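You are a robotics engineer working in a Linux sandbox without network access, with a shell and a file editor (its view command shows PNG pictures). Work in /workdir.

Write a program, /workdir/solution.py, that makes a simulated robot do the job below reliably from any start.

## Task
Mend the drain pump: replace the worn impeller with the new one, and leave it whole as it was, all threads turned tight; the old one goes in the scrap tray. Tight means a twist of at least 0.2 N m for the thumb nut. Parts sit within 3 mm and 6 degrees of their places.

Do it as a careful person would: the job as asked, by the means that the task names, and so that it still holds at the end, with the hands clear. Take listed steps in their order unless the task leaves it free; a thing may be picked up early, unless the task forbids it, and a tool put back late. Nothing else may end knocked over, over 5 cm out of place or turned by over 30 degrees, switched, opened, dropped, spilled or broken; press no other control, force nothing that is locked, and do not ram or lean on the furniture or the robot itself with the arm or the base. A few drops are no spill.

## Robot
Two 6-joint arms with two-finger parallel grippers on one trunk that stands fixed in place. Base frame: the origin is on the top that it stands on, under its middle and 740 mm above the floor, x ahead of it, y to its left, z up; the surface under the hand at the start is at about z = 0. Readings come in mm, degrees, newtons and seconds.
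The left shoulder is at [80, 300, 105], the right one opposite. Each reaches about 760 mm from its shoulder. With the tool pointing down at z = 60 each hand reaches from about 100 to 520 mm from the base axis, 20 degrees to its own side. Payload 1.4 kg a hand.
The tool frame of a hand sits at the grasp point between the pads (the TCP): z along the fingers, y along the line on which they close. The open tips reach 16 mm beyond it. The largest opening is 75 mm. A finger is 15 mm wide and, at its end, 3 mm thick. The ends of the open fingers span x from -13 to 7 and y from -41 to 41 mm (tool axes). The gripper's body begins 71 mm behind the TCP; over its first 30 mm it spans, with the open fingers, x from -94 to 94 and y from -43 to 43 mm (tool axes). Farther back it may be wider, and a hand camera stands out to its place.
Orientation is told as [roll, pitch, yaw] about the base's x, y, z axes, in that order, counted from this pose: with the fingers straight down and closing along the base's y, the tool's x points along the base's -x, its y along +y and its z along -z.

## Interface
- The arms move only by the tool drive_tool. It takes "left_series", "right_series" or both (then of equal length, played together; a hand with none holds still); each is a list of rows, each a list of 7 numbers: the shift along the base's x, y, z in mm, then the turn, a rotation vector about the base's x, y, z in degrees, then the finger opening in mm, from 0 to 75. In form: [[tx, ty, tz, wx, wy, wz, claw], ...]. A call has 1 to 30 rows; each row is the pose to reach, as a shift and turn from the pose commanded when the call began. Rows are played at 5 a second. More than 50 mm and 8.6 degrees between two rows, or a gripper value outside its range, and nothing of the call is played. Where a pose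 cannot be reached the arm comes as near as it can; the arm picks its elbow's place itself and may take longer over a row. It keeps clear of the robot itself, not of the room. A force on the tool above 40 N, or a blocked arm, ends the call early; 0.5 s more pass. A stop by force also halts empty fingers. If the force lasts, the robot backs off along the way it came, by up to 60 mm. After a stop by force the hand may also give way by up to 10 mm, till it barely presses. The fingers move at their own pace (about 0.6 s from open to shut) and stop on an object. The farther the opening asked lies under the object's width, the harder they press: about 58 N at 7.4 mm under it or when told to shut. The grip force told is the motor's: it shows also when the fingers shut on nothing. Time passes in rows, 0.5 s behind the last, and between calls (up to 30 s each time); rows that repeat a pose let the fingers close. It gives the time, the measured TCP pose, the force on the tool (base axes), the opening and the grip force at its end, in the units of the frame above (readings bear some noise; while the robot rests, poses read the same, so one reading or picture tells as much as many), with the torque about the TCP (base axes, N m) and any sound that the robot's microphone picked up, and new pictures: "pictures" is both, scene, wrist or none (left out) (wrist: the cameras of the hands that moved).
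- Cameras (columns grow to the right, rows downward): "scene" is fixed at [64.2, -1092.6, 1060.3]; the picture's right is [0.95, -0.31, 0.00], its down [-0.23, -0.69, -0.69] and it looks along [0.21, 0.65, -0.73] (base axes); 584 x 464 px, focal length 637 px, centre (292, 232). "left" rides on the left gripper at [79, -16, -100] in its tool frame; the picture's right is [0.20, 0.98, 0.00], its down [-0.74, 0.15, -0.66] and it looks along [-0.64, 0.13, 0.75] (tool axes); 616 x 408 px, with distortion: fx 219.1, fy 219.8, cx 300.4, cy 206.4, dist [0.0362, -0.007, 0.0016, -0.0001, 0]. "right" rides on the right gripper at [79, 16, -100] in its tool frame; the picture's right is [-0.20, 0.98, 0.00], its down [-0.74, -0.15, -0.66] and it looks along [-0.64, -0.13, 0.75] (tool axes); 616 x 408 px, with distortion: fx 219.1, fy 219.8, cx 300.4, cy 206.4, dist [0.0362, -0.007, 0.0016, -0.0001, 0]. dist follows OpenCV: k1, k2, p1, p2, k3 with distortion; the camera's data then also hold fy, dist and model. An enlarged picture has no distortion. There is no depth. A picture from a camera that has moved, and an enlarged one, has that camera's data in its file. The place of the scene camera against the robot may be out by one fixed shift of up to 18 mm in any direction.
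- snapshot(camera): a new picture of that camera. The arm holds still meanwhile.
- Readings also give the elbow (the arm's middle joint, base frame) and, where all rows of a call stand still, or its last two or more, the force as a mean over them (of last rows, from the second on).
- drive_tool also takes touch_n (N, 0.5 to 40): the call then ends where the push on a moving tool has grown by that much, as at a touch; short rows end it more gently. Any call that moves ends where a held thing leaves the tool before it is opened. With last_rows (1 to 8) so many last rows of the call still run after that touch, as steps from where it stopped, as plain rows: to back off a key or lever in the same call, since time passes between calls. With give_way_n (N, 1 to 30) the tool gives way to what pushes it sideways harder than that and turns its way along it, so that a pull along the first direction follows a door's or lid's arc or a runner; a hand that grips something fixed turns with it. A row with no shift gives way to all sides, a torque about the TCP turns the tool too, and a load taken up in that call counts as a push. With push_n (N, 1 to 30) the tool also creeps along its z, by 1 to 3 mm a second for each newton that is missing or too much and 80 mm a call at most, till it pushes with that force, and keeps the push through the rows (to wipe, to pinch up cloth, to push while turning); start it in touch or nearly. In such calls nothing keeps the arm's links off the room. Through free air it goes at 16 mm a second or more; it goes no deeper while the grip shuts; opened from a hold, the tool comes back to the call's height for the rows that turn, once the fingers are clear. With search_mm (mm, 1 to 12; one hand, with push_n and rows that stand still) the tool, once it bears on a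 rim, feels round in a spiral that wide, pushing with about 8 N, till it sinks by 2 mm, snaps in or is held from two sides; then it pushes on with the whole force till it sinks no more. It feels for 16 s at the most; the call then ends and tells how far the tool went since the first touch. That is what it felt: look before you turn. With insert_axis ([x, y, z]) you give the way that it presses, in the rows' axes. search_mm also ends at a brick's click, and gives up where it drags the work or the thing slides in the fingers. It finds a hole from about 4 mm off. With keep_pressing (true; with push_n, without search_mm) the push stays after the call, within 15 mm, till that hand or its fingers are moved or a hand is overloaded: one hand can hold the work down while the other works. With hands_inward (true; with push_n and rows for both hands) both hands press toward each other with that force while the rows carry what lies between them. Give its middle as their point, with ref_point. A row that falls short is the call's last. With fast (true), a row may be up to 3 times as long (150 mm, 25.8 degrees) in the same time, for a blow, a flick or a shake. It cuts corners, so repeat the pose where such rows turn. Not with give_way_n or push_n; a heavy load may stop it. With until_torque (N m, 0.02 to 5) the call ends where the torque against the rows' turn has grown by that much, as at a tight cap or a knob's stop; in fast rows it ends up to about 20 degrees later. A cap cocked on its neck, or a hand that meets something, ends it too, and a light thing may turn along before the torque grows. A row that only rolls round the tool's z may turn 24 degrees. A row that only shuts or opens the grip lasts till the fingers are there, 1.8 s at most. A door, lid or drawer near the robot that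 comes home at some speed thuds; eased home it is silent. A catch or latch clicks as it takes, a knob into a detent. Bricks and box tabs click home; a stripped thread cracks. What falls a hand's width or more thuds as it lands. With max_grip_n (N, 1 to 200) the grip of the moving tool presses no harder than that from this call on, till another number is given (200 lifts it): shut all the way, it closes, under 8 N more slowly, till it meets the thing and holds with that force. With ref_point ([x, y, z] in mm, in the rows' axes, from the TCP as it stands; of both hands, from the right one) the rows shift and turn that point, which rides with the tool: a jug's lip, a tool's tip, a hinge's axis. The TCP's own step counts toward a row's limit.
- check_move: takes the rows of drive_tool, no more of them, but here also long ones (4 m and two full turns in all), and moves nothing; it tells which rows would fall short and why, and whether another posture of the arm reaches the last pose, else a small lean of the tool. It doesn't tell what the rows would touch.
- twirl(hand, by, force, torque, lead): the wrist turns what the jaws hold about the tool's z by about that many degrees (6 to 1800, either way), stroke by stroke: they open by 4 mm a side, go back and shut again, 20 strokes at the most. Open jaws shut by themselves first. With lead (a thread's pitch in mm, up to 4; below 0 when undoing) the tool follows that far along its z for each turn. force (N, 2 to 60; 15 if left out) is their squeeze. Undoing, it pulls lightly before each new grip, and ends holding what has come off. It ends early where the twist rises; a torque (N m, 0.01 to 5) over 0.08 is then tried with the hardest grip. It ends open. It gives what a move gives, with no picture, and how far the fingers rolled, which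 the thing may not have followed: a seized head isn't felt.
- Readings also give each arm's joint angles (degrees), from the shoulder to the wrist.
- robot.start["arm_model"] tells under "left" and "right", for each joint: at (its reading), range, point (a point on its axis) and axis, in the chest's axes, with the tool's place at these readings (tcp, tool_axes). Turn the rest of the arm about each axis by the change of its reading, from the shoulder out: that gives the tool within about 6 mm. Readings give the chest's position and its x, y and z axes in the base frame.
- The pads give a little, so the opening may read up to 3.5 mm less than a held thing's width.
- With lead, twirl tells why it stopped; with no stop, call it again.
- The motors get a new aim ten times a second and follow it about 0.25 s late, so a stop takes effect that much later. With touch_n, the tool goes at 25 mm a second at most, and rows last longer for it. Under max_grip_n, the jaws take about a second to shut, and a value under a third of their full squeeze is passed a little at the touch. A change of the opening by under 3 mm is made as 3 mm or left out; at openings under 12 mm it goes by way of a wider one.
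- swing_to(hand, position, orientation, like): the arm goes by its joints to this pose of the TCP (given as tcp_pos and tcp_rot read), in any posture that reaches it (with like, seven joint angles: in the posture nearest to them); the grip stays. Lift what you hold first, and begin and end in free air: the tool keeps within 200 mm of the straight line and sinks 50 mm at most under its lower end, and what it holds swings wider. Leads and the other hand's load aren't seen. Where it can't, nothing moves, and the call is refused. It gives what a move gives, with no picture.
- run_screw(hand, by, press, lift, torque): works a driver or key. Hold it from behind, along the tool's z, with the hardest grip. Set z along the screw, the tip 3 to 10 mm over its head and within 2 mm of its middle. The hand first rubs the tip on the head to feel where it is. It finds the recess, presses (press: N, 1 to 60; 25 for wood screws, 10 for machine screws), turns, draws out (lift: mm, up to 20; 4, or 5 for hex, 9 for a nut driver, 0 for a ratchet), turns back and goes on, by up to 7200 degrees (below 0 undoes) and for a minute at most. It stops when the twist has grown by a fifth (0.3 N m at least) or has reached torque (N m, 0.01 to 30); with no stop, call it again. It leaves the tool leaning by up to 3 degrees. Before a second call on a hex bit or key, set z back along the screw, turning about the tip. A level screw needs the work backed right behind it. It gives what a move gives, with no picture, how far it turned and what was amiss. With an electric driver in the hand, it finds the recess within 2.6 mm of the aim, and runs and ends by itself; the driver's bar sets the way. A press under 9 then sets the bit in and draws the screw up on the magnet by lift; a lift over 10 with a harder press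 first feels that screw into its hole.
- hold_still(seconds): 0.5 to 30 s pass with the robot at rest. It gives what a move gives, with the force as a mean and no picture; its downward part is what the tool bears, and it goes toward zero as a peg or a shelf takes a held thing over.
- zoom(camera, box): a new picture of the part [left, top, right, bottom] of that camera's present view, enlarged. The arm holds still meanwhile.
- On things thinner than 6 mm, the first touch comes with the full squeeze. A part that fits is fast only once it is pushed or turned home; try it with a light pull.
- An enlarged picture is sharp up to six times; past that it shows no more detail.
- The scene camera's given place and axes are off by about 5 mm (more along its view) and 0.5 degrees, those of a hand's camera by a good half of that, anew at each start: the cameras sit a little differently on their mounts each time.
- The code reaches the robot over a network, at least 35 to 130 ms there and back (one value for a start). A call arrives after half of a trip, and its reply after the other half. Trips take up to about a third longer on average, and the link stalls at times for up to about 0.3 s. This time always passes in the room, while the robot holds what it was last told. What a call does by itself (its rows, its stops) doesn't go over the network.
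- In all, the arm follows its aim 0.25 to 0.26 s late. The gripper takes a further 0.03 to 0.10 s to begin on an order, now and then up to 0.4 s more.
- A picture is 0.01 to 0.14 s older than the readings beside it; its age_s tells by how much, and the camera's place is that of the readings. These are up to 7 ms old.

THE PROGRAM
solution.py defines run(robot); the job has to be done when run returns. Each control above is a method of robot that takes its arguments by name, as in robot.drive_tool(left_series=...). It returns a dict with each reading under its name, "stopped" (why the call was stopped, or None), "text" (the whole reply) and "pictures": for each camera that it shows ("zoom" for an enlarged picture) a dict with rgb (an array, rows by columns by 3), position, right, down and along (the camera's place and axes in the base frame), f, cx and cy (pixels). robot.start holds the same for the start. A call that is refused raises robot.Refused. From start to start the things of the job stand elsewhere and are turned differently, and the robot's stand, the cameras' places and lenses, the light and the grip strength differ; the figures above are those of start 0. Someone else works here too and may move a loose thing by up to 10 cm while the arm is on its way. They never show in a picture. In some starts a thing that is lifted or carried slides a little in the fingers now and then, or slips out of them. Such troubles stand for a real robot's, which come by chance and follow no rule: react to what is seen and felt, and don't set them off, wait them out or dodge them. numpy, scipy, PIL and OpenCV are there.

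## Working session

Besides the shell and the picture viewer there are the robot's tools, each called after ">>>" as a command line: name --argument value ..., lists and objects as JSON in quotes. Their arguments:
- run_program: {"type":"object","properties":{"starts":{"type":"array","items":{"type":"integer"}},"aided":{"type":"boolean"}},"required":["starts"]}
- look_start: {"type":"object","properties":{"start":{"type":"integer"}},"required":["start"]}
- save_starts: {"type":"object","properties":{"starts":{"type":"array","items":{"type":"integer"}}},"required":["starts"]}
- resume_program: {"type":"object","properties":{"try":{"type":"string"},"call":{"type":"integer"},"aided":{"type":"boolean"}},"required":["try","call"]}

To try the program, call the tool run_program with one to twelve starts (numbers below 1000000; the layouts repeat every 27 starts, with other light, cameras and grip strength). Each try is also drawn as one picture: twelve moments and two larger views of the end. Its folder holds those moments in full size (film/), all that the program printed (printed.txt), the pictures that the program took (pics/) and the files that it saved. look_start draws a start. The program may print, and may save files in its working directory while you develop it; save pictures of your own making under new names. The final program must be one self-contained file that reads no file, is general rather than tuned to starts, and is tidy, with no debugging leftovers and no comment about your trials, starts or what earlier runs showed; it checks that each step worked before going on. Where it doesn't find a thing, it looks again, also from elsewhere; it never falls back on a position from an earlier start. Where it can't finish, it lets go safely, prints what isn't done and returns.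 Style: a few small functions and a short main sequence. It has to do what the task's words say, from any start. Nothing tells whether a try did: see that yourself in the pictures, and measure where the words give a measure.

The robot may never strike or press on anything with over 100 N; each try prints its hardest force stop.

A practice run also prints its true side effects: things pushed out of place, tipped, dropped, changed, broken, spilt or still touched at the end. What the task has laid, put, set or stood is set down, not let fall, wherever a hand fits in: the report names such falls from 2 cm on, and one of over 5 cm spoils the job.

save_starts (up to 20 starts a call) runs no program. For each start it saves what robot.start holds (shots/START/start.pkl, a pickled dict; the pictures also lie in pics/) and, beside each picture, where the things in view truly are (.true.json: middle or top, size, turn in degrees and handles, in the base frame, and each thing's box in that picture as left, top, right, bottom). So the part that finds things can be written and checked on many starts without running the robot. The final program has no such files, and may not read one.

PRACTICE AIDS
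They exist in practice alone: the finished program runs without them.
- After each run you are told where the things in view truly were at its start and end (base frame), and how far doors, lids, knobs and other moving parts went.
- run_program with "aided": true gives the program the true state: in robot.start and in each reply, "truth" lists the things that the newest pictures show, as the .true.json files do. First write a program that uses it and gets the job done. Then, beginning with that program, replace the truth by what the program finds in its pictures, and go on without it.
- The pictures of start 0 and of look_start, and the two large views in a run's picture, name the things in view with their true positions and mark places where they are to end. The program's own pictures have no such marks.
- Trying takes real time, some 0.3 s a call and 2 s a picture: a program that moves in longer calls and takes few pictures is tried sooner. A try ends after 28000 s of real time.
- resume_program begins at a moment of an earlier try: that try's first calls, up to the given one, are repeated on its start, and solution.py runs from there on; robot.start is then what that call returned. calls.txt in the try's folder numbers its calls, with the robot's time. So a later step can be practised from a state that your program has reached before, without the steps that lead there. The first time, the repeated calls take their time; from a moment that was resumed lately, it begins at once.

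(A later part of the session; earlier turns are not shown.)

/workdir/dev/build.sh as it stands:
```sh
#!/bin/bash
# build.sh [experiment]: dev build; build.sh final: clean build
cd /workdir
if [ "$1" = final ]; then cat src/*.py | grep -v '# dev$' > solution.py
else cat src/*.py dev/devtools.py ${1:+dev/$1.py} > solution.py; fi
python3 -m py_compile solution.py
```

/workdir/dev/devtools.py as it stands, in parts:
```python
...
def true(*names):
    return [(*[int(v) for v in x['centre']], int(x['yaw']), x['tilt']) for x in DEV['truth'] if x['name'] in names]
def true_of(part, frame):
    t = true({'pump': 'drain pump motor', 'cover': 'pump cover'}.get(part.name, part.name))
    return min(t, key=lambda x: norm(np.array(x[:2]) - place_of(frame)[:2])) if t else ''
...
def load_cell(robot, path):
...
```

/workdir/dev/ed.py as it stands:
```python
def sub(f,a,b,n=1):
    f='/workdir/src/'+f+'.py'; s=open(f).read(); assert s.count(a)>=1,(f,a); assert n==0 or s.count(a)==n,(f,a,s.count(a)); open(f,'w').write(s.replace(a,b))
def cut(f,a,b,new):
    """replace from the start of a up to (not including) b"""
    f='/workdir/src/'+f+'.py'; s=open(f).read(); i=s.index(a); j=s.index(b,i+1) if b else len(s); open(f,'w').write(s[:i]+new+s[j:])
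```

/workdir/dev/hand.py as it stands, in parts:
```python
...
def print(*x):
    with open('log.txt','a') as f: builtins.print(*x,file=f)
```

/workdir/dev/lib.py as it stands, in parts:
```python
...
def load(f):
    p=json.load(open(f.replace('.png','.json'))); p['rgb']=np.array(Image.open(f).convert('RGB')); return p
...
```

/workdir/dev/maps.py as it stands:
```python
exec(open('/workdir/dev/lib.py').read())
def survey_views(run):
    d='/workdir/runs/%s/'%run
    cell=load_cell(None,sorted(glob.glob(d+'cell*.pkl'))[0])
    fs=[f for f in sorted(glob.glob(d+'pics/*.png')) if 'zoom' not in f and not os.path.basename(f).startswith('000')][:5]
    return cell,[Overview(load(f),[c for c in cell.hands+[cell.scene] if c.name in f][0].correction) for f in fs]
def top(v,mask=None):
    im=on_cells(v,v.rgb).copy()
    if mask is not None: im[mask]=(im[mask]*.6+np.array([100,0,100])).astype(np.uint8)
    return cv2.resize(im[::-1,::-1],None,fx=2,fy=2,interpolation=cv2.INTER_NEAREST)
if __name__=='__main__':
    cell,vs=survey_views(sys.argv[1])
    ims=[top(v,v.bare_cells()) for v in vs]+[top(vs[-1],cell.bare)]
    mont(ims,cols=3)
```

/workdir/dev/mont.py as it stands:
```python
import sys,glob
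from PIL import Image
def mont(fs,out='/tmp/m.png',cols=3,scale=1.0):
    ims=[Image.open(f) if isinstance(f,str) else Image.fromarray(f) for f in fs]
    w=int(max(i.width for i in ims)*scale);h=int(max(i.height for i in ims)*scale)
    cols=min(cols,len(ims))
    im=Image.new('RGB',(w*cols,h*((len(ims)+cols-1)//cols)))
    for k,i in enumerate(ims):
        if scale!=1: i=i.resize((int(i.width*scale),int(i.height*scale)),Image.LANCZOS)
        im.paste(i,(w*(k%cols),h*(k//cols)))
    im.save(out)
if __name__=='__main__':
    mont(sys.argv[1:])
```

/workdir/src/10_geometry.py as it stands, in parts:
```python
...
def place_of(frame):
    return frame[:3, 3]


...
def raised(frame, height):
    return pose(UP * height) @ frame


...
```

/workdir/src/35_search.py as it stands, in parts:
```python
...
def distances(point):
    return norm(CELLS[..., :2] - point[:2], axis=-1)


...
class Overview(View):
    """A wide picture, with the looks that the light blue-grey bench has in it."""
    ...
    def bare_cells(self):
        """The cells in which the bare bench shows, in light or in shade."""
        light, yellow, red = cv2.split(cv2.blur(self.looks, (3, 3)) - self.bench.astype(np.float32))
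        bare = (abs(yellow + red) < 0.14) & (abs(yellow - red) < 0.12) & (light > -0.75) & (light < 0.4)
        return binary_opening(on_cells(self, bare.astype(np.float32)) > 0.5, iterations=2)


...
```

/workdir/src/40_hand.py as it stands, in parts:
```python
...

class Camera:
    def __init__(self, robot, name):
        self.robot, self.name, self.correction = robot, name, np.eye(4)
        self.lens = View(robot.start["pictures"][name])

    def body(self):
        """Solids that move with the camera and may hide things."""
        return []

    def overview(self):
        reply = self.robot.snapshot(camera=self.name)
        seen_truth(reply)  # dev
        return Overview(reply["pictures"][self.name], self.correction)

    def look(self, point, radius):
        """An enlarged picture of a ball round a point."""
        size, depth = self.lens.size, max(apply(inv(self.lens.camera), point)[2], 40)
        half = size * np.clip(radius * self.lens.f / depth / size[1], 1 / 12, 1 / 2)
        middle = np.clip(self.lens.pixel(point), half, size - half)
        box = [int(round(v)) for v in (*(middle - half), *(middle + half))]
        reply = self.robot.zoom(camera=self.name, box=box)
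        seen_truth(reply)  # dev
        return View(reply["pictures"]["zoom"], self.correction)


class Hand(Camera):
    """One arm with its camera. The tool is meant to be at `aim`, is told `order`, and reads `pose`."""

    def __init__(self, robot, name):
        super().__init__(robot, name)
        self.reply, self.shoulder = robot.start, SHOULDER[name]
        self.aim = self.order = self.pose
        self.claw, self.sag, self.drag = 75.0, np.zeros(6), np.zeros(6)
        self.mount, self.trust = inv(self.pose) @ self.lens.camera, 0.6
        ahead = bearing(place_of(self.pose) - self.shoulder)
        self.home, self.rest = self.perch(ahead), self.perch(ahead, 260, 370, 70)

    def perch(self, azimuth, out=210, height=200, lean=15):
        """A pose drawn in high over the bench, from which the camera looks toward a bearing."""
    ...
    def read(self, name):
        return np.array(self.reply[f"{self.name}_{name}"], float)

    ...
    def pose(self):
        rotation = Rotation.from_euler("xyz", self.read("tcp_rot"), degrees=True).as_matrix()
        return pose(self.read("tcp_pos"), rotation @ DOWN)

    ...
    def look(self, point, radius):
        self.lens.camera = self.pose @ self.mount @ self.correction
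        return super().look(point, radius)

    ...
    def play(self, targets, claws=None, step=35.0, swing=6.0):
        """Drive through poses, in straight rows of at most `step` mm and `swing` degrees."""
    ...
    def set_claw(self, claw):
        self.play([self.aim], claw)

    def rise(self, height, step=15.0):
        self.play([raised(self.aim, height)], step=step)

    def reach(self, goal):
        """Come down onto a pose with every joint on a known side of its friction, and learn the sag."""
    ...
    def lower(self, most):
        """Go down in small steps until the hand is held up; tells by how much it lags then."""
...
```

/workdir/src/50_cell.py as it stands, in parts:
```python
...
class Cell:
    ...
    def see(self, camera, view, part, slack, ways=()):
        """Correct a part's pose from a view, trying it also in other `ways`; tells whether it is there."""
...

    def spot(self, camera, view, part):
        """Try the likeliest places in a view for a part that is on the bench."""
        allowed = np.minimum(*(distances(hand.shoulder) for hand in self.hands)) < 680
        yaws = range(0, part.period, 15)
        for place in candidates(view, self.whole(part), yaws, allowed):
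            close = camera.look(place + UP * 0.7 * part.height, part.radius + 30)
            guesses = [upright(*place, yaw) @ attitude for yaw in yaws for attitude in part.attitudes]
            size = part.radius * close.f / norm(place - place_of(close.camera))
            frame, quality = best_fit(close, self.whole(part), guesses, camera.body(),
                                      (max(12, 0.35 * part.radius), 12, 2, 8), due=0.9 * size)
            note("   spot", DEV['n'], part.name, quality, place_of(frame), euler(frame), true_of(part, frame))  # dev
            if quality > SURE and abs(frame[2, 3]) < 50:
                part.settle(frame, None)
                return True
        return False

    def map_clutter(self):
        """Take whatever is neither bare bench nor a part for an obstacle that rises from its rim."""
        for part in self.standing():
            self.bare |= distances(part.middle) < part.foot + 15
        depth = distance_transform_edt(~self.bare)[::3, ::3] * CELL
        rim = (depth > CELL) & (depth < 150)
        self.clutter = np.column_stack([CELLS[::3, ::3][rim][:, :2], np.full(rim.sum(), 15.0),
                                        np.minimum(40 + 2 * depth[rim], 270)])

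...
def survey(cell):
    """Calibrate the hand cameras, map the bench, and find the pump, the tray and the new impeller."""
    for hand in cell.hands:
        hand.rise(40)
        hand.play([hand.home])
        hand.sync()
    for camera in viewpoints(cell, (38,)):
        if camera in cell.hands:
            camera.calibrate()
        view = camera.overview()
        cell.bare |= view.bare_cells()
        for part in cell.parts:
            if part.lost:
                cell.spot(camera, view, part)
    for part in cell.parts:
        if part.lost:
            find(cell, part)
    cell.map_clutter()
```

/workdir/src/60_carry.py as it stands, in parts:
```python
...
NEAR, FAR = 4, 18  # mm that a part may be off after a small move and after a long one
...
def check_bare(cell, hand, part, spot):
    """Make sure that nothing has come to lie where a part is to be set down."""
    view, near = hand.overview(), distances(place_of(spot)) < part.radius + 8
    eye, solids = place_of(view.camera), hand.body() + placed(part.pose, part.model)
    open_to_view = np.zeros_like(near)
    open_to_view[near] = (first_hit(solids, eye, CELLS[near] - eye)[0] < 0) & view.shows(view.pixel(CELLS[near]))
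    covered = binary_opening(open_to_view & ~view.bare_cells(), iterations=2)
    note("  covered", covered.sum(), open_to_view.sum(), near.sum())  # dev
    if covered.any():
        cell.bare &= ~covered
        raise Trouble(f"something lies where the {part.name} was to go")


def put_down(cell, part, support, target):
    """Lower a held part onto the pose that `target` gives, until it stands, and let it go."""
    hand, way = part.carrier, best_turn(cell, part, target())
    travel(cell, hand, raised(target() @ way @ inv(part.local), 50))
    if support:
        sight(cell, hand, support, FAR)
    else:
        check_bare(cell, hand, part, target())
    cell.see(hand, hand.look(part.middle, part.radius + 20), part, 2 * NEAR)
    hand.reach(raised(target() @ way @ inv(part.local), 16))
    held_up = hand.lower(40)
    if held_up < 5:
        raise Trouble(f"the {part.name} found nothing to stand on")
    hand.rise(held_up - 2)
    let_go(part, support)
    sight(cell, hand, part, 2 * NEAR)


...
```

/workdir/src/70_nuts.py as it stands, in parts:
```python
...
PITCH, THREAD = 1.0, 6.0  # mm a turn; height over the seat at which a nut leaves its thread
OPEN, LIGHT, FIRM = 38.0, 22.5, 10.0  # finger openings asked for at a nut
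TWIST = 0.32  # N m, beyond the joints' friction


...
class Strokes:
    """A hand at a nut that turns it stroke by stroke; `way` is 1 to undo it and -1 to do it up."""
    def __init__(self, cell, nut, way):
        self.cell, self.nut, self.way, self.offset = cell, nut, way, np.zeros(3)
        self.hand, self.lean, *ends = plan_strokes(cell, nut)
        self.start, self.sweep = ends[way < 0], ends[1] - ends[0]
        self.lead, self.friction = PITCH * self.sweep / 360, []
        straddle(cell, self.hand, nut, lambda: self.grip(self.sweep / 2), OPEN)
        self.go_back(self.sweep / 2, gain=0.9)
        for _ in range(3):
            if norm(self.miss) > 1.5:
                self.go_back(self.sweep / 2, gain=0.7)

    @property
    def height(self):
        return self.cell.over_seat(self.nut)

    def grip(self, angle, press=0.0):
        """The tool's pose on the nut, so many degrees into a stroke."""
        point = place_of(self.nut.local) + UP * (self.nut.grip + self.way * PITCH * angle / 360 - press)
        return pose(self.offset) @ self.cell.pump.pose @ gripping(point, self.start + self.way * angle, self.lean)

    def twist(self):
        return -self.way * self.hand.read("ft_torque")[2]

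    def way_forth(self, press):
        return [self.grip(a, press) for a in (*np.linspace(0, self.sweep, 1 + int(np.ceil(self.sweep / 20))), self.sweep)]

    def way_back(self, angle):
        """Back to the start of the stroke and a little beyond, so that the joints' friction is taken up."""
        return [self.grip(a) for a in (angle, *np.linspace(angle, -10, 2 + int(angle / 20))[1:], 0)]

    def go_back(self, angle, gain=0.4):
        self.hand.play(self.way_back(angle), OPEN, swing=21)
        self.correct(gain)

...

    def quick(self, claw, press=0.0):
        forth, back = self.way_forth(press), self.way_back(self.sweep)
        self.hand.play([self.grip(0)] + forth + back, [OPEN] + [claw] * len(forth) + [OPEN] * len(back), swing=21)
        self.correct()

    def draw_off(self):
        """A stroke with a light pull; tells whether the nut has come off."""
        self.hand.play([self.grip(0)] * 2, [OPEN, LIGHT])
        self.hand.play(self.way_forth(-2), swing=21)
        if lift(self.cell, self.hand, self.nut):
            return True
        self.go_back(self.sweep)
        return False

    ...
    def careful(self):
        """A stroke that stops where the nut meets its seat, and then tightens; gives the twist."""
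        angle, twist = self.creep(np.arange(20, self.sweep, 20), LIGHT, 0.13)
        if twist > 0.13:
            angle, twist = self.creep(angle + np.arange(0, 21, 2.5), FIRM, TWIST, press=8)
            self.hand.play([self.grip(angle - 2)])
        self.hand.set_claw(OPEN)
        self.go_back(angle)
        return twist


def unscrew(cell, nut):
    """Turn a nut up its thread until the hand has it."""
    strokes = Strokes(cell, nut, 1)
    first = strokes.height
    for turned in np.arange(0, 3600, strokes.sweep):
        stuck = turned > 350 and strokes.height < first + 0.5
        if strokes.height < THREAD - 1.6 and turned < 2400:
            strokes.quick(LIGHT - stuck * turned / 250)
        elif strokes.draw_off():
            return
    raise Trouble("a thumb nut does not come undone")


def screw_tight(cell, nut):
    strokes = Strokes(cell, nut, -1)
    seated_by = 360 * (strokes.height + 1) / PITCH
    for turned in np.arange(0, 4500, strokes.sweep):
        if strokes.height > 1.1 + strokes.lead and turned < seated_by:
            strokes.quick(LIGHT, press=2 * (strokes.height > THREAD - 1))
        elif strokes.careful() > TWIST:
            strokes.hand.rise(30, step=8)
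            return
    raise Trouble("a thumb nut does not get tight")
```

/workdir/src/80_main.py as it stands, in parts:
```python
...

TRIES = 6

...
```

```bash
cd /workdir && f=runs/033_start68/log.txt; n=$(grep -n 'STEP mount thumb nut call 789' $f | cut -d: -f1); sed -n "$n,$((n+105))p" $f | grep -v ' miss ' | cut -c1-170; ls runs/033_start68/film
```

```text
STEP mount thumb nut call 789 1700
 plan thumb nut 6.76 right
 travel right level 160 [ 234.4 -449.3   57.7] [-41.5  -8.3 124.7  55.7  82.8  37.9]
    . 790 1133.5 r 30 [ 247.9 -423.9  170.6] lag [ 14.1  21.8 104.5] F [1.1 0.2 1.7] T [ 8 -1  9] gap 41.6 0.1  
    . 791 1135.9 r 9 [ 233.3 -446.7   68.7] lag [-0.5 -1.   2.6] F [-0.8 -0.5  3.1] T [9 4 6] gap 41.6 0.2  
   see 265 thumb nut 0.0 [ 234.3 -449.5   -0.4] [ 0.1  0.7 55.1] 
TROUBLE the thumb nut is not where it should be
    . 793 1137.1 r 1 [ 233.6 -446.3   67.8] lag [-0.2 -0.6  1.7] F [0.4 0.5 1.3] T [ 2 -2  6] gap 53.6 0.0  
    . 794 1137.8 r 1 [ 231.1 -446.7  111. ] lag [-2.7 -1.  -0.1] F [ 1.1  1.1 -2.6] T [-5 -7 -7] gap 53.6 0.2 True 
    . 795 1138.6 r 0 [ 232.5 -445.8  111.2] lag [-1.3 -0.1  0.1] F [-1.1 -0.4  0.2] T [-3  1 -2] gap 53.6 0.1 sync 
   candidate [ 345. -420.    0.] 0.4
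   spot 266 thumb nut 0.7 [ 356.9 -421.1   12. ] [179.6  -0.3   4.4] 
STEP mount thumb nut call 797 1710
 tumble 193.49 right 179.47 107.74 [ -34.1   22.9  106.8   62.4  124.2 -110.8] [ 324.1 -560.5   16.8]
 travel right level 90 [ 356.9 -421.2   44.4] [ -34.1   19.3  100.7   71.9  124.2 -110.8]
    . 798 1146.0 r 30 [ 346.8 -430.1   97.1] lag [-8.1 -2.3 46.6] F [-4.9  3.4 -1.8] T [-6  6  0] gap 41.6 0.1  
    . 799 1147.2 r 3 [ 354.2 -426.8   50.1] lag [-0.7  1.  -0.4] F [ 2.3 -1.3  2.5] T [ 2 12 -9] gap 41.6 0.1  
   see 267 thumb nut 0.79 [ 369.2 -421.9   15.3] [179.6  -0.6   4.3] 
    . 801 1149.4 r 7 [ 365.1 -429.1   23.5] lag [-2.2 -0.5 -0.3] F [-1.7  1.3  0.5] T [-7  4  7] gap 41.6 0.0  
   see 268 thumb nut 0.8 [ 369.2 -421.1   15.2] [-179.9   -0.5    4.8] 
    . 803 1151.5 r 7 [ 369.5 -427.2   24.3] lag [2.2 0.5 0.7] F [0.2 0.3 1.6] T [-2  4  7] gap 41.6 0.0  
   see 269 thumb nut 0.84 [ 368.5 -424.2   16.7] [178.    0.3   4.7] 
    . 805 1153.7 r 7 [ 365.4 -430.6   24.1] lag [-1.1  0.5 -1.3] F [-2.5  1.   1.7] T [-8  0  6] gap 41.6 0.1  
   see 270 thumb nut 0.84 [ 368.2 -423.7   16.9] [177.1   0.5   4.6] 
    . 807 1154.8 r 2 [ 366.5 -430.6   15.1] lag [-0.   0.5  3.2] F [-0.2  0.2  4. ] T [-8 -9  2] gap 41.6 0.1  
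   see 271 thumb nut 0.83 [ 368.4 -424.    16.5] [177.3   0.6   4.4] 
    . 809 1156.0 r 1 [ 367.6 -430.7   15.2] lag [1.1 0.4 3.3] F [-0.4 -0.9  3.9] T [-6  4  0] gap 25.0 31.2  
    . 810 1157.2 r 3 [ 366.9 -430.7   20.6] lag [0.4 0.4 0.7] F [-1.4  0.3 -1.9] T [-4 -2  2] gap 25.0 30.5  
  lift 5.4
 travel right level 90 [ 326.6 -553.7   64.1] [-61.7  42.9  71.4  86.3 119.2  52.5]
    . 811 1163.8 r 30 [ 320.7 -513.2  102.3] lag [-3.9 43.4 29.6] F [-3.4  6.4 -1.8] T [  0 -11  -2] gap 25.0 31.4  
    . 812 1166.4 r 10 [ 325.3 -558.1   73.7] lag [ 0.7 -1.5  1. ] F [-2.3  2.   0.4] T [ 4 -4  7] gap 25.0 30.5  
  covered 0 16 53
   see 272 thumb nut 0.71 [ 321.8 -561.4   62.4] [109.4  22.6 158.2] (330, -562, 65, -21, 108)
    . 815 1168.6 r 7 [ 326.9 -557.1   43.5] lag [-1.1  0.3 -0.6] F [-1.4  1.1  2.1] T [ 4 11  3] gap 25.0 31.2  
  !! 816 1169.3 r 1 [ 328.3 -557.3   44.1] lag [0.3 0.1 3. ] F [-1.1  0.3  1.2] T [ 1 10  8] gap 25.0 31.1  the right forearm leant on something, up to 4 N
  !! 817 1170.1 r 1 [ 328.1 -557.5   43.8] lag [ 0.1 -0.1  5.7] F [-0.9  1.9  1.3] T [8 8 5] gap 25.0 30.9  the right forearm leant on something, up to 5 N
  !! 818 1170.9 r 1 [ 328.5 -557.6   46.4] lag [ 0.5 -0.2  4. ] F [-3.1  5.6 -0.8] T [-3  4  5] gap 25.0 31.2  the right forearm leant on something, up to 6 N
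    . 819 1171.9 r 1 [ 328.6 -557.8   47.9] lag [ 0.6 -0.4  5.5] F [-3.8  4.7  0. ] T [-5  8  9] gap 40.8 0.1  
    . 820 1173.2 r 4 [ 329.4 -557.3   68. ] lag [ 1.4  0.1 -4.4] F [ 0.8 -0.5 -1.2] T [-9  4  5] gap 40.8 0.1  
   see 273 thumb nut 0.88 [ 321.1 -566.3   13.4] [ 93.2  21.3 150.7] (331, -564, 13, -34, 90)
 tumble 36.11 right 92.98 20.98 [-32.9  23.2 102.5  52.4  54.   86.9] [ 322.7 -558.9    1.2]
 travel right level 100 [ 327.5 -555.5   57.7] [-32.9  20.3  95.9  62.   54.   86.9]
    . 822 1178.0 r 19 [ 333.1 -549.2   64.5] lag [2.1 0.3 0.7] F [ 0.9 -1.2  2.1] T [10  5  6] gap 40.8 0.1  
   see 274 thumb nut 0.89 [ 319.4 -570.9   16.4] [ 92.2  21.3 150.5] (331, -564, 13, -34, 90)
    . 824 1180.3 r 7 [ 330.  -553.4   35.8] lag [ 0.8  0.7 -1.4] F [ 1.9 -1.5  2.5] T [-1 11 -5] gap 40.8 0.1  
   see 275 thumb nut 0.84 [ 320.7 -570.9   16.5] [ 91.6  21.3 149.2] (331, -564, 13, -34, 90)
    . 826 1181.5 r 2 [ 330.2 -552.2   23.9] lag [1.  1.9 0.1] F [ 0.2 -0.2  2.8] T [ 0  7 -1] gap 40.8 0.0  
   see 276 thumb nut 0.79 [ 322.2 -569.4   16.5] [ 91.2  21.3 148.3] (331, -564, 13, -34, 90)
    . 828 1182.7 r 1 [ 330.4 -552.    23.2] lag [ 1.2  2.1 -0.6] F [0.1 0.5 2. ] T [ 2 -1 -5] gap 25.0 26.7  
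    . 829 1183.8 r 3 [ 330.  -551.1   30. ] lag [ 0.8  3.  -2.3] F [-1.3  0.7 -2.4] T [-4 -7 -1] gap 24.7 26.8  
  lift 6.8
 travel right level 90 [ 322.8 -554.5   63. ] [-62.6  42.3  73.   85.1 120.1  50.8]
    . 830 1188.0 r 18 [ 324.1 -558.4   70.2] lag [ 3.4 -0.9 -1.3] F [-3.1  7.2 -0.6] T [ 1 -9  0] gap 24.7 26.1  
  covered 0 8 55
   see 277 thumb nut 0.79 [ 322.9 -559.3   49. ] [ 20.9   8.6 130.9] (329, -564, 59, -69, 22)
  !! 833 1190.4 r 7 [ 323.8 -559.4   44.2] lag [-0.1 -0.8  5.8] F [-1.6  1.9  2. ] T [4 9 6] gap 24.7 26.7  the right forearm leant on something, up to 10 N
  !! 834 1191.2 r 1 [ 324.7 -559.2   44.8] lag [ 0.8 -0.6  9.4] F [-0.9  1.1  3.6] T [ 7 10  6] gap 24.7 26.3  the right forearm leant on something, up to 8 N
  !! 835 1192.0 r 1 [ 324.6 -559.6   44.4] lag [ 0.7 -1.  12. ] F [-0.7  0.7  4.5] T [13 16  0] gap 24.7 26.7  the right forearm leant on something, up to 11 N
  !! 836 1192.7 r 1 [ 324.9 -559.3   45.1] lag [ 1.  -0.7  8.5] F [-2.7  4.5  1.2] T [-1  8  0] gap 24.7 26.3  the right forearm leant on something, up to 10 N
    . 837 1193.7 r 1 [ 324.7 -559.5   45. ] lag [ 0.8 -0.9  8.4] F [-2.5  4.3  1.8] T [-1  8  7] gap 41.9 0.0  
    . 838 1195.1 r 4 [ 325.5 -558.4   62. ] lag [ 1.6  0.2 -4.7] F [-1.2  4.  -1. ] T [-13  -1   2] gap 41.9 0.0  
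   see 278 thumb nut 0.89 [ 322.9 -560.6   24.5] [-176.     0.8  128.3] (327, -567, 9, -63, 0)
TROUBLE the thumb nut is the other way round
    . 840 1196.2 r 1 [ 325.4 -558.6   62.1] lag [ 1.5  0.  -4.6] F [ 0.1 -0.7 -1.6] T [-8  3  5] gap 53.8 0.0  
    . 841 1197.1 r 1 [ 324.1 -557.   104.5] lag [ 1.   0.9 -7.2] F [ 3.7 -5.5  0.6] T [-5 11 -3] gap 53.8 0.0  
    . 842 1197.9 r 0 [ 323.7 -556.6  105.3] lag [ 0.6  1.3 -6.4] F [ 0.6 -0.6 -1.1] T [ 0 -1  1] gap 53.8 0.0 sync 
STEP mount thumb nut call 842 1770
 tumble 148.85 right 175.92 107.95 [-46.1   4.8 130.    9.4  93.7  -5.1] [ 314.8 -570.8   16.9]
 travel right level 100 [ 322.4 -561.3   56.9] [-46.1   0.2 123.4  20.5  93.7  -5.1]
    . 843 1203.4 r 23 [ 316.5 -555.8   61.9] lag [-0.5  1.1 -1.1] F [-0.1  0.3  2.3] T [12  2 -2] gap 41.9 0.1  
   see 279 thumb nut 0.91 [ 324.2 -571.2   -0.1] [  3.5   0.6 128.5] (327, -567, 9, -63, 0)
TROUBLE the thumb nut is the other way round
    . 845 1204.5 r 1 [ 316.3 -555.6   61. ] lag [-0.7  1.3 -2. ] F [-1.1 -0.2  2.2] T [ 9 -2  3] gap 53.8 0.0  
    . 846 1205.3 r 1 [ 316.6 -556.8  105.6] lag [-0.4  0.1 -2.4] F [-1.   1.9 -2.8] T [ -5 -10  -4] gap 53.8 0.0 True 
    . 847 1206.1 r 0 [ 316.8 -556.5  106.1] lag [-0.2  0.4 -1.9] F [ 0.5  0.6 -0.8] T [-9  1 -1] gap 53.8 0.0 sync 
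STEP mount thumb nut call 847 1776
 plan thumb nut 5.13 right
 travel right level 90 [ 324.7 -570.6   57.9] [-44.2  23.7  88.4  57.8  85.2   6.6]
    . 848 1208.5 r 7 [ 323.7 -568.    68.4] lag [ 0.9 -0.6  2. ] F [ 0.9 -0.8  1.5] T [8 4 8] gap 41.9 0.0  
   see 280 thumb nut 0.89 [ 321.8 -569.2    0.3] [  2.8   0.2 128.5] (327, -567, 9, -63, 0)
    . 850 1210.8 r 7 [ 321.2 -565.3   36.8] lag [ 0.8  0.4 -0. ] F [-2.4  2.8  0.4] T [-7  4 -4] gap 41.9 0.1  
   see 281 thumb nut 0.91 [ 323.3 -568.5    0.4] [  2.7   0.5 128.8] (327, -567, 9, -63, 0)
    . 852 1212.1 r 3 [ 319.8 -564.    21.7] lag [-0.6  1.7 -0.1] F [-1.2 -0.2  1.7] T [2 9 2] gap 41.9 0.1  
   see 282 thumb nut 0.93 [ 323.3 -568.2    1.1] [  2.2   0.3 128.8] (327, -567, 9, -63, 0)
    . 854 1213.3 r 1 [ 320.6 -563.8   21.5] lag [ 0.2  1.9 -0.3] F [-3.4  3.7  1.3] T [-10  -1   6] gap 24.7 31.5  
    . 855 1214.5 r 3 [ 320.4 -563.4   29.9] lag [ 0.   2.3 -0.5] F [-1.1  0.4 -4.1] T [-10  -1  -1] gap 24.7 31.3  
  lift 8.4
 travel right level 160 [ 320.5 -346.7  143.1] [-9.6 -2.3 99.9 72.  86.7 10.3]
    . 856 1218.2 r 15 [ 316.8 -342.9  149.5] lag [-0.3  2.3 -2.1] F [ 4.6 -1.4  2.8] T [1 6 0] gap 24.7 31.3  
   see 283 pump 0.92 [ 354.2 -321.2   -2.4] [  -0.4   -2.4 -110. ] (360, -316, 51, -114, 0)
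   see 283 thumb nut 0.87 [ 321.2 -346.2  128.8] [  0.5   0.2 160.1] (321, -344, 139, -33, 1)
   see 284 thumb nut 0.89 [ 320.9 -346.3  128.7] [  0.7  -0.  160.1] (321, -344, 139, -33, 1)
    . 859 1222.0 r 7 [ 308.8 -349.2  124.9] lag [-0.9  0.3 -1.5] F [-0.1 -1.3  0.7] T [-5  7  4] gap 24.7 30.7  
   see 285 pump 0.84 [ 353.1 -318.8   -3.3] [  -1.    -2.3 -110. ] (360, -316, 51, -114, 0)
   see 285 thumb nut 0.9 [ 312.6 -352.7  103.9] [  2.5  -0.5 160.1] (313, -351, 114, -33, 1)
   see 286 thumb nut 0.88 [ 312.6 -352.8  103.9] [  2.7  -0.4 160.1] (313, -350, 114, -33, 1)
00_0s.png
01_56s.png
02_94s.png
03_169s.png
04_246s.png
05_348s.png
06_486s.png
07_669s.png
08_867s.png
09_1075s.png
10_1259s.png
11_1433s.png
```

```bash
cd /workdir && cat > /tmp/p5.py <<'E'
exec(open('/workdir/dev/ed.py').read())
sub('40_hand','''class Camera:
    def __init__''','''class Camera:
    scope = 3000  # how far off it tells well where things are on the bench

    def __init__''')
sub('40_hand','''and reads `pose`."""

''','''and reads `pose`."""

    scope = 400

''')
sub('50_cell','''    def spot(self, camera, view, part):
        """Try the likeliest places in a view for a part that is on the bench."""
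        allowed = np.minimum(*(distances(hand.shoulder) for hand in self.hands)) < 680
''','''    def spot(self, camera, view, part, area=True):
        """Try the likeliest places in a view for a part that is on the bench."""
        allowed = area & (np.minimum(*(distances(hand.shoulder) for hand in self.hands)) < 680)
''')
sub('50_cell','''        cell.bare |= view.bare_cells()
        for part in cell.parts:
            if part.lost:
                cell.spot(camera, view, part)
''','''        area = distances(place_of(view.camera)) < camera.scope
        cell.bare |= view.bare_cells() & area | cell.scene.overview().bare_cells()
        for part in cell.parts:
            if part.lost:
                cell.spot(camera, view, part, area)
''')
sub('50_cell','40 + 2 * depth[rim]','40 + 3 * depth[rim]')
sub('80_main','TRIES = 6','TRIES = 10')
sub('60_carry','''    cell.see(hand, hand.look(part.middle, part.radius + 20), part, 2 * NEAR)
    hand.reach(raised(target() @ way @ inv(part.local), 16))
    held_up = hand.lower(40)
''','''    if cell.see(hand, hand.look(part.middle, part.radius + 20), part, 2 * NEAR):
        hand.reach(raised(target() @ way @ inv(part.local), 16))
    held_up = hand.lower(24 + part.pose[2, 3] - target()[2, 3])
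''')
sub('60_carry','''    """Make sure that nothing has come to lie where a part is to be set down."""
''','''    """Make sure that nothing has come to lie where a part is to be set down. No spot is tried twice."""
''')
sub('60_carry','''    if covered.any():
        cell.bare &= ~covered
''','''    cell.bare &= ~covered & (distances(place_of(spot)) > 10)
    if covered.any():
''')
sub('70_nuts','''OPEN, LIGHT, FIRM = 38.0, 22.5, 10.0  # finger openings asked for at a nut
''','''OPEN, LIGHT, FIRM = 38.0, 22.5, 10.0  # finger openings asked for at a nut
PINCH, PAD_RATE = 23.0, 7.8  # N of the light grip, which slips on a seated nut; N per mm of the opening
''')
sub('70_nuts','''                self.go_back(self.sweep / 2, gain=0.7)
''','''                self.go_back(self.sweep / 2, gain=0.7)
        self.hand.set_claw(LIGHT)
        self.light = LIGHT + np.clip((self.hand.read("gripper_force") - PINCH) / PAD_RATE, -1.3, 1.3)
        self.hand.set_claw(OPEN)
''')
sub('70_nuts','[OPEN, LIGHT])','[OPEN, self.light])')
sub('70_nuts','20), LIGHT, 0.13)','20), self.light, 0.13)')
sub('70_nuts','strokes.quick(LIGHT - stuck * turned / 250)','strokes.quick(tighter=stuck * turned / 250)')
sub('70_nuts','strokes.quick(LIGHT, press=','strokes.quick(press=')
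sub('70_nuts','''    def quick(self, claw, press=0.0):
        forth, back = self.way_forth(press), self.way_back(self.sweep)
        self.hand.play([self.grip(0)] + forth + back, [OPEN] + [claw] * len(forth) + [OPEN] * len(back), swing=21)
''','''    def quick(self, tighter=0.0, press=0.0):
        forth, back = self.way_forth(press), self.way_back(self.sweep)
        claws = [OPEN] + [self.light - tighter] * len(forth) + [OPEN] * len(back)
        self.hand.play([self.grip(0)] + forth + back, claws, swing=21)
''')
E
python3 /tmp/p5.py; cat > /tmp/t.py <<'E'
exec(open('/workdir/dev/lib.py').read())
import importlib
src=open('/workdir/dev/maps.py').read().split("if __name__")[0]; exec(src)
ims=[]
for d in sorted(glob.glob('/workdir/runs/033_*')):
    run=os.path.basename(d); cell,vs=survey_views(run)
    s0=Overview(load(d+'/pics/000_scene.png'),np.eye(4))
    cell.bare=s0.bare_cells()|vs[-1].bare_cells()
    for v in vs[:-1]: cell.bare|=v.bare_cells()&(distances(place_of(v.camera))<400)
    cell.map_clutter()
    ims.append(cv2.resize(top(vs[-1],cell.bare),None,fx=.75,fy=.75))
mont(ims,cols=4)
E
python3 /tmp/t.py
```

```text
(no output)
```

View /tmp/m.png

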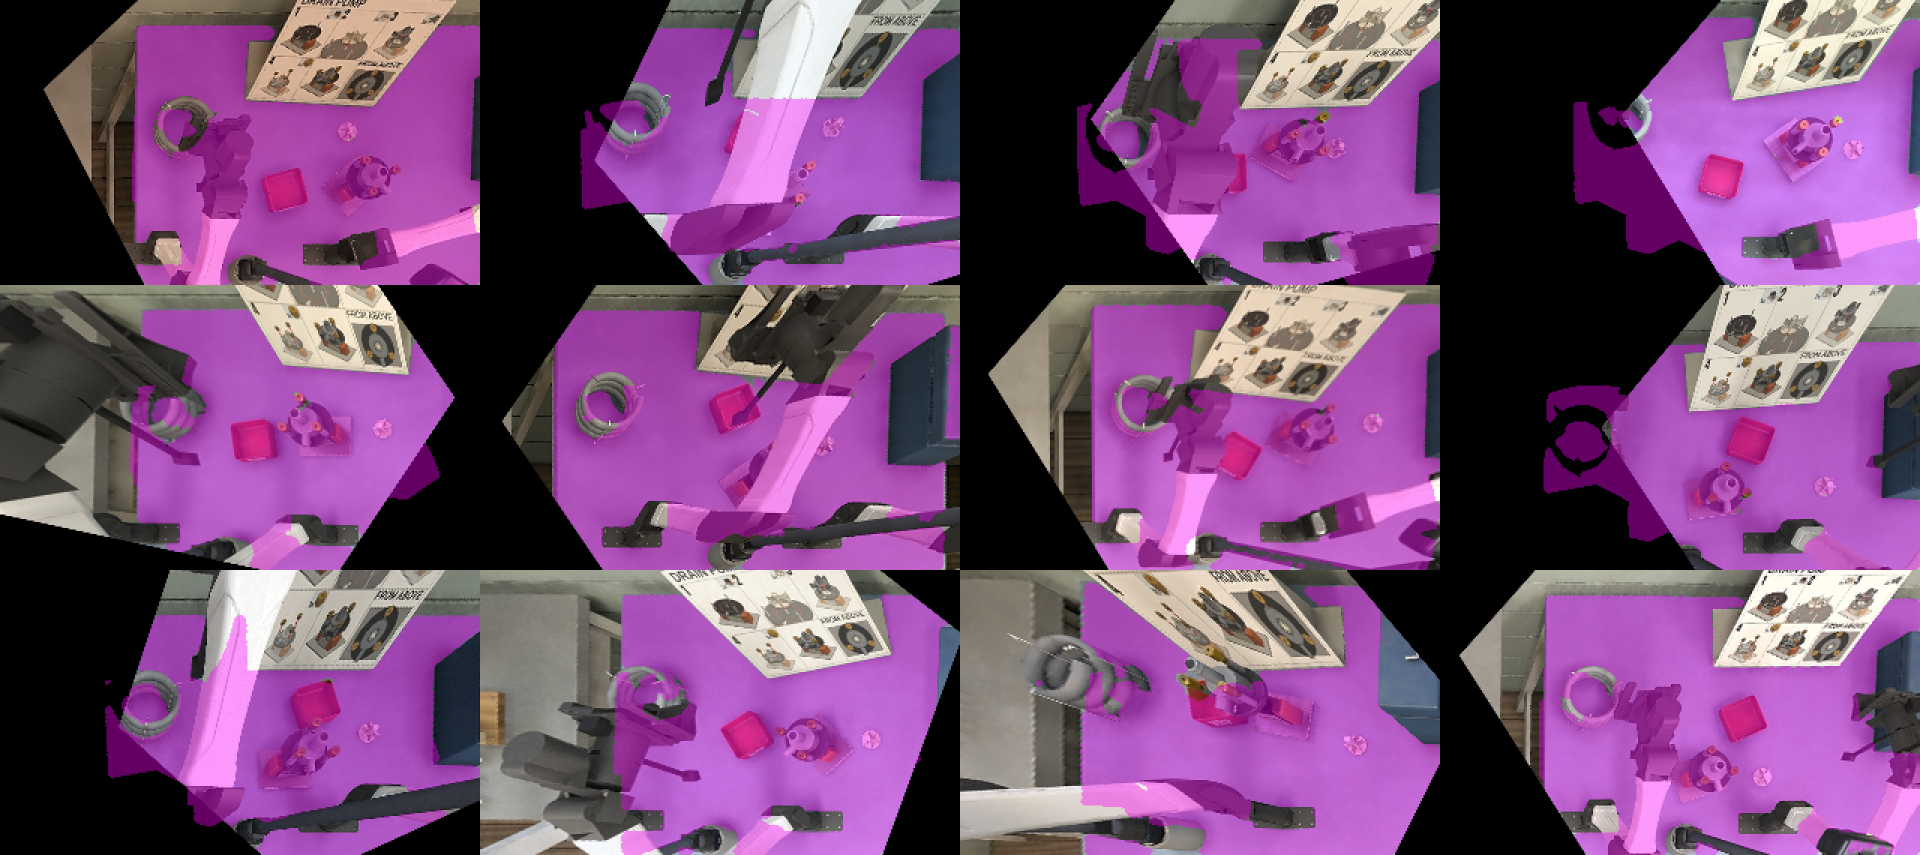

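```bash
cd /workdir && grep STEP runs/033_start55/log.txt | sed -n '2p;$p'; cat > dev/e22.py <<'E'
def run(robot):
    import glob
    late = robot.start['clock'] > 500
    files = sorted(glob.glob('/workdir/runs/033_start55/cell*.pkl'))
    cell = load_cell(robot, files[-1] if late else files[1])
    for nut in cell.nuts:
        s = Strokes(cell, nut, 1)
        s.hand.set_claw(FIRM); out = []
        for angle in np.arange(1, 26, 1.5):
            s.hand.play([s.grip(angle, 8)] * 2)
            s.hand.look(nut.middle, 60)
            out.append((angle, round(s.twist() - np.median(s.friction), 2), true_of(nut, nut.pose)[3], true('drain pump motor')[0][3]))
        print('friction', np.round(s.friction, 2), 'light', s.light)
        print(' '.join('%g:%.2f/%d/%d' % o for o in out))
        s.hand.set_claw(OPEN); s.hand.rise(30, step=8)
E
dev/build.sh e22
```

```text
STEP park thumb nut call 40 178
STEP scrap worn impeller call 654 1597
```

>>> resume_program --try "033_start55" --call 40 --aided true

```text
start 55: the program ran to its end; ended at 178 s after 140 calls; force stops 0; side effects: none; picture: runs/034_start55/film.png
truly, at the start (base frame, mm): drain pump motor middle [290.0, -362.0, 51.0], turned -47.0 degrees; new impeller middle [466.0, -344.0, 12.0], turned -158.0 degrees; pump cover middle [287.0, -365.0, 96.0], turned -47.0 degrees; thumb nut middle [330.0, -324.0, 99.0], turned -47.0 degrees; thumb nut middle [236.0, -346.0, 99.0], turned -47.0 degrees; thumb nut middle [303.0, -417.0, 99.0], turned -47.0 degrees; pump scrap top [266.0, -129.0, 4.0], turned -75.0 degrees; coiled drain hose middle [460.0, 210.0, 39.0], turned -90.0 degrees; tool case middle [470.0, -830.0, 58.0], turned -2.0 degrees
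truly, at the end (base frame, mm): drain pump motor middle [289.0, -362.0, 51.0], turned -47.0 degrees; new impeller middle [466.0, -344.0, 12.0], turned -158.0 degrees; pump cover middle [287.0, -365.0, 96.0], turned -47.0 degrees; thumb nut middle [330.0, -324.0, 99.0], turned -24.0 degrees; thumb nut middle [236.0, -346.0, 99.0], turned -22.0 degrees; thumb nut middle [302.0, -417.0, 99.0], turned -25.0 degrees; worn impeller middle [289.0, -362.0, 82.0], turned -47.0 degrees; pump scrap top [266.0, -129.0, 4.0], turned -75.0 degrees; scrap tray middle [266.0, -129.0, 14.0], turned -75.0 degrees; coiled drain hose middle [460.0, 210.0, 39.0], turned -90.0 degrees; leaflet middle [656.0, -223.0, 133.0], turned -93.0 degrees
friction [0.1] light 22.833333333333332
1:0.05/-46/-47 2.5:0.14/-46/-47 4:0.23/-45/-47 5.5:0.18/-44/-47 7:0.09/-42/-47 8.5:0.12/-41/-47 10:0.07/-39/-47 11.5:0.02/-37/-47 13:0.04/-36/-47 14.5:0.01/-34/-47 16:0.02/-33/-47 17.5:-0.02/-31/-47 19:0.00/-30/-47 20.5:-0.05/-28/-47 22:-0.01/-27/-47 23.5:0.01/-25/-47 25:0.00/-24/-47
friction [0.1] light 22.923076923076923
1:0.19/-46/-47 2.5:0.19/-45/-47 4:0.19/-43/-47 5.5:0.15/-42/-47 7:0.15/-41/-47 8.5:0.10/-39/-47 10:0.08/-37/-47 11.5:0.07/-36/-47 13:0.07/-34/-47 14.5:0.07/-32/-47 16:0.04/-31/-47 17.5:0.06/-29/-47 19:0.00/-28/-47 20.5:0.01/-26/-47 22:-0.07/-24/-47 23.5:-0.01/-23/-47 25:0.01/-21/-47
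friction [0.1] light 22.192307692307693
1:-0.07/-47/-47 2.5:0.06/-47/-47 4:0.10/-46/-47 5.5:0.13/-45/-47 7:0.11/-43/-47 8.5:0.14/-41/-47 10:0.04/-40/-47 11.5:0.01/-39/-47 13:0.02/-37/-47 14.5:0.02/-36/-47 16:-0.03/-34/-47 17.5:-0.01/-32/-47 19:0.05/-31/-47 20.5:-0.03/-29/-47 22:-0.01/-28/-47 23.5:-0.03/-26/-47 25:-0.06/-25/-47
```

>>> resume_program --try "033_start55" --call 654 --aided true

```text
start 55: the program ran to its end; ended at 1138 s after 144 calls; force stops 0; side effects: none; picture: runs/035_start55/film.png
truly, at the start (base frame, mm): drain pump motor middle [290.0, -362.0, 51.0], turned -47.0 degrees; new impeller middle [466.0, -344.0, 12.0], turned -158.0 degrees; pump cover middle [287.0, -365.0, 96.0], turned -47.0 degrees; thumb nut middle [330.0, -324.0, 99.0], turned -47.0 degrees; thumb nut middle [236.0, -346.0, 99.0], turned -47.0 degrees; thumb nut middle [303.0, -417.0, 99.0], turned -47.0 degrees; pump scrap top [266.0, -129.0, 4.0], turned -75.0 degrees; coiled drain hose middle [460.0, 210.0, 39.0], turned -90.0 degrees; tool case middle [470.0, -830.0, 58.0], turned -2.0 degrees
truly, at the end (base frame, mm): drain pump motor middle [286.0, -360.0, 51.0], turned -48.0 degrees; new impeller middle [286.0, -359.0, 82.0], turned 132.0 degrees; pump cover middle [284.0, -361.0, 96.0], turned -48.0 degrees; thumb nut middle [328.0, -322.0, 99.0], turned -137.0 degrees; thumb nut middle [233.0, -342.0, 99.0], turned -42.0 degrees; thumb nut middle [297.0, -414.0, 99.0], turned -87.0 degrees; worn impeller middle [269.0, -130.0, 16.0], turned 15.0 degrees; pump scrap top [266.0, -129.0, 4.0], turned -75.0 degrees; scrap tray middle [266.0, -129.0, 14.0], turned -75.0 degrees; coiled drain hose middle [460.0, 210.0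, 39.0], turned -90.0 degrees; leaflet middle [656.0, -223.0, 133.0], turned -93.0 degrees
friction [0.1] light 23.397435897435898
1:0.15/-161/-48 2.5:0.23/-161/-48 4:0.24/-160/-48 5.5:0.17/-158/-48 7:0.16/-156/-48 8.5:0.14/-154/-48 10:0.14/-153/-48 11.5:0.11/-151/-48 13:0.07/-150/-48 14.5:0.02/-148/-48 16:0.00/-146/-48 17.5:0.00/-145/-48 19:0.00/-143/-48 20.5:-0.02/-142/-48 22:0.00/-140/-48 23.5:0.00/-139/-48 25:-0.03/-137/-48
friction [0.1] light 22.91025641025641
1:-0.01/-62/-48 2.5:0.09/-62/-48 4:0.13/-62/-48 5.5:0.25/-62/-48 7:0.36/-61/-48 8.5:0.25/-60/-48 10:0.18/-58/-48 11.5:0.18/-57/-48 13:0.15/-55/-48 14.5:0.11/-53/-48 16:0.09/-51/-48 17.5:0.11/-50/-48 19:0.06/-48/-48 20.5:0.05/-46/-48 22:0.06/-45/-48 23.5:0.05/-43/-48 25:0.02/-42/-48
friction [0.1 0.1 0.1] light 22.32051282051282
1:0.07/-110/-48 2.5:0.17/-110/-48 4:0.39/-109/-48 5.5:0.32/-108/-48 7:0.26/-106/-48 8.5:0.22/-105/-48 10:0.18/-103/-48 11.5:0.20/-102/-48 13:0.18/-100/-48 14.5:0.08/-98/-48 16:0.11/-97/-48 17.5:0.05/-95/-48 19:0.07/-93/-48 20.5:0.01/-92/-48 22:0.03/-90/-48 23.5:0.02/-88/-48 25:-0.01/-87/-48
```

```bash
cd /workdir && grep -n 'creep' -B1 runs/033_start55/log.txt | grep -B1 -A0 'creep' | awk '/ \. /{f=$0; sub(/.*gap/,"",f); next} /creep/{print $3,$4,$5,f}' | awk '$5>32 || $2>0.1' | tr '\n' ';'; cat > dev/e23.py <<'E'
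def run(robot):
    import glob
    cell = load_cell(robot, sorted(glob.glob('/workdir/runs/033_start55/cell*.pkl'))[-1])
    for nut in cell.nuts:
        for way, angles in ((1, np.arange(5, 41, 5.)), (-1, np.r_[np.arange(3, 24, 4.), np.arange(24, 60, 1.5)]), (1, np.arange(1, 36, 1.5))):
            s = Strokes(cell, nut, way)
            s.hand.set_claw(FIRM); out = []
            for angle in angles:
                s.hand.play([s.grip(angle, 8)] * 2)
                s.hand.look(nut.middle, 60)
                out.append((angle, round(s.twist() - np.median(s.friction), 2), true_of(nut, nut.pose)[3], true('drain pump motor')[0][3]))
                if way < 0 and len(out) > 3 and min(out[-1][1], out[-2][1]) > 0.48: break
            if len(angles) > 10: print(way, 'friction %.2f' % np.median(s.friction), ' '.join('%g:%.2f/%d/%d' % o for o in out))
            s.hand.play([s.grip(angle - 2)]); s.hand.set_claw(OPEN); s.hand.rise(30, step=8)
E
dev/build.sh e23
```

```text
60.0 0.18 1.35  24.6 23.0 True ;60.0 0.18 1.14  24.2 51.4  ;62.5 0.21 1.6  24.2 51.1  ;65.0 0.28 2.39  24.2 51.9  ;67.5 0.37 2.67  24.2 51.2  ;100.0 0.23 1.84  24.9 21.3 True ;100.0 0.21 1.66  24.4 52.1  ;102.5 0.37 2.85  24.4 51.8  ;20.0 0.18 1.62  24.9 21.1 True ;20.0 0.21 1.28  24.4 51.1  ;22.5 0.24 1.77  24.4 51.2  ;25.0 0.31 2.4  24.4 51.4  ;27.5 0.39 2.59  24.4 51.0  ;
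```

>>> resume_program --try "033_start55" --call 654 --aided true

```text
start 55: the program ran to its end; ended at 1429 s after 511 calls; force stops 0; side effects: none; picture: runs/036_start55/film.png
truly, at the start (base frame, mm): drain pump motor middle [290.0, -362.0, 51.0], turned -47.0 degrees; new impeller middle [466.0, -344.0, 12.0], turned -158.0 degrees; pump cover middle [287.0, -365.0, 96.0], turned -47.0 degrees; thumb nut middle [330.0, -324.0, 99.0], turned -47.0 degrees; thumb nut middle [236.0, -346.0, 99.0], turned -47.0 degrees; thumb nut middle [303.0, -417.0, 99.0], turned -47.0 degrees; pump scrap top [266.0, -129.0, 4.0], turned -75.0 degrees; coiled drain hose middle [460.0, 210.0, 39.0], turned -90.0 degrees; tool case middle [470.0, -830.0, 58.0], turned -2.0 degrees
truly, at the end (base frame, mm): drain pump motor middle [286.0, -359.0, 51.0], turned -48.0 degrees; new impeller middle [286.0, -359.0, 82.0], turned 132.0 degrees; pump cover middle [284.0, -361.0, 96.0], turned -48.0 degrees; thumb nut middle [328.0, -322.0, 99.0], turned -148.0 degrees; thumb nut middle [233.0, -342.0, 99.0], turned -54.0 degrees; thumb nut middle [298.0, -414.0, 99.0], turned -78.0 degrees; worn impeller middle [269.0, -130.0, 16.0], turned 15.0 degrees; pump scrap top [266.0, -129.0, 4.0], turned -75.0 degrees; scrap tray middle [266.0, -129.0, 14.0], turned -75.0 degrees; coiled drain hose middle [460.0, 210.0, 39.0], turned -90.0 degrees; leaflet middle [656.0, -223.0, 133.0], turned -93.0 degrees
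 42:0.38/-164/-49 43.5:0.36/-165/-49 45:0.40/-166/-49 46.5:0.57/-167/-49 48:0.43/-169/-49 49.5:0.44/-170/-49 51:0.51/-171/-49 52.5:0.55/-172/-49
1 friction 0.07 1:0.05/-172/-49 2.5:0.11/-172/-49 4:0.12/-172/-49 5.5:0.12/-172/-49 7:0.18/-172/-49 8.5:0.22/-172/-48 10:0.33/-171/-48 11.5:0.32/-171/-48 13:0.40/-171/-48 14.5:0.37/-169/-48 16:0.40/-168/-48 17.5:0.36/-166/-48 19:0.31/-165/-48 20.5:0.31/-164/-48 22:0.31/-162/-48 23.5:0.25/-160/-48 25:0.21/-158/-48 26.5:0.19/-157/-48 28:0.20/-155/-48 29.5:0.15/-153/-48 31:0.13/-152/-48 32.5:0.06/-150/-48 34:0.08/-148/-48 35.5:0.06/-147/-48
-1 friction 0.06 3:-0.06/-30/-49 7:0.04/-34/-49 11:0.01/-38/-49 15:0.06/-41/-49 19:0.03/-46/-49 23:0.08/-49/-49 24:0.11/-50/-49 25.5:0.15/-52/-49 27:0.17/-53/-49 28.5:0.16/-54/-49 30:0.17/-55/-49 31.5:0.21/-57/-49 33:0.28/-58/-49 34.5:0.21/-58/-49 36:0.16/-58/-49 37.5:0.16/-58/-49 39:0.18/-58/-49 40.5:0.22/-58/-49 42:0.27/-59/-49 43.5:0.31/-60/-49 45:0.27/-61/-49 46.5:0.31/-61/-49 48:0.36/-62/-49 49.5:0.34/-63/-49 51:0.39/-65/-49 52.5:0.46/-66/-49 54:0.45/-67/-49 55.5:0.48/-68/-49 57:0.48/-69/-49 58.5:0.51/-70/-49
1 friction 0.07 1:0.15/-70/-49 2.5:0.27/-70/-49 4:0.37/-70/-49 5.5:0.36/-69/-49 7:0.36/-69/-49 8.5:0.32/-69/-49 10:0.26/-68/-49 11.5:0.23/-68/-49 13:0.19/-68/-49 14.5:0.19/-68/-49 16:0.16/-68/-49 17.5:0.14/-68/-49 19:0.19/-68/-49 20.5:0.26/-68/-49 22:0.31/-67/-49 23.5:0.35/-67/-49 25:0.36/-66/-49 26.5:0.29/-64/-49 28:0.27/-63/-49 29.5:0.28/-61/-49 31:0.24/-59/-49 32.5:0.19/-57/-49 34:0.18/-56/-49 35.5:0.19/-54/-49
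-1 friction 0.05 3:-0.05/-76/-48 7:0.03/-80/-48 11:0.03/-84/-48 15:0.04/-88/-48 19:0.08/-92/-48 23:0.12/-95/-48 24:0.10/-96/-48 25.5:0.17/-97/-48 27:0.16/-99/-48 28.5:0.18/-100/-48 30:0.23/-101/-48 31.5:0.21/-103/-48 33:0.30/-104/-48 34.5:0.31/-105/-48 36:0.30/-106/-48 37.5:0.31/-106/-48 39:0.31/-107/-48 40.5:0.25/-107/-48 42:0.28/-107/-48 43.5:0.24/-107/-48 45:0.17/-107/-48 46.5:0.16/-107/-48 48:0.29/-107/-48 49.5:0.30/-108/-48 51:0.34/-108/-48 52.5:0.39/-109/-48 54:0.41/-110/-48 55.5:0.42/-111/-48 57:0.47/-111/-48 58.5:0.49/-113/-48
1 friction 0.10 1:0.03/-113/-48 2.5:0.19/-112/-48 4:0.31/-111/-48 5.5:0.31/-110/-48 7:0.30/-109/-48 8.5:0.23/-107/-48 10:0.20/-105/-48 11.5:0.20/-104/-48 13:0.18/-102/-48 14.5:0.14/-100/-48 16:0.11/-98/-48 17.5:0.11/-97/-48 19:0.05/-95/-48 20.5:0.03/-93/-48 22:0.01/-92/-48 23.5:-0.02/-90/-48 25:0.03/-88/-48 26.5:-0.03/-86/-48 28:-0.03/-85/-48 29.5:-0.02/-83/-48 31:0.01/-82/-48 32.5:-0.05/-80/-48 34:-0.02/-79/-48 35.5:0.00/-77/-48
```

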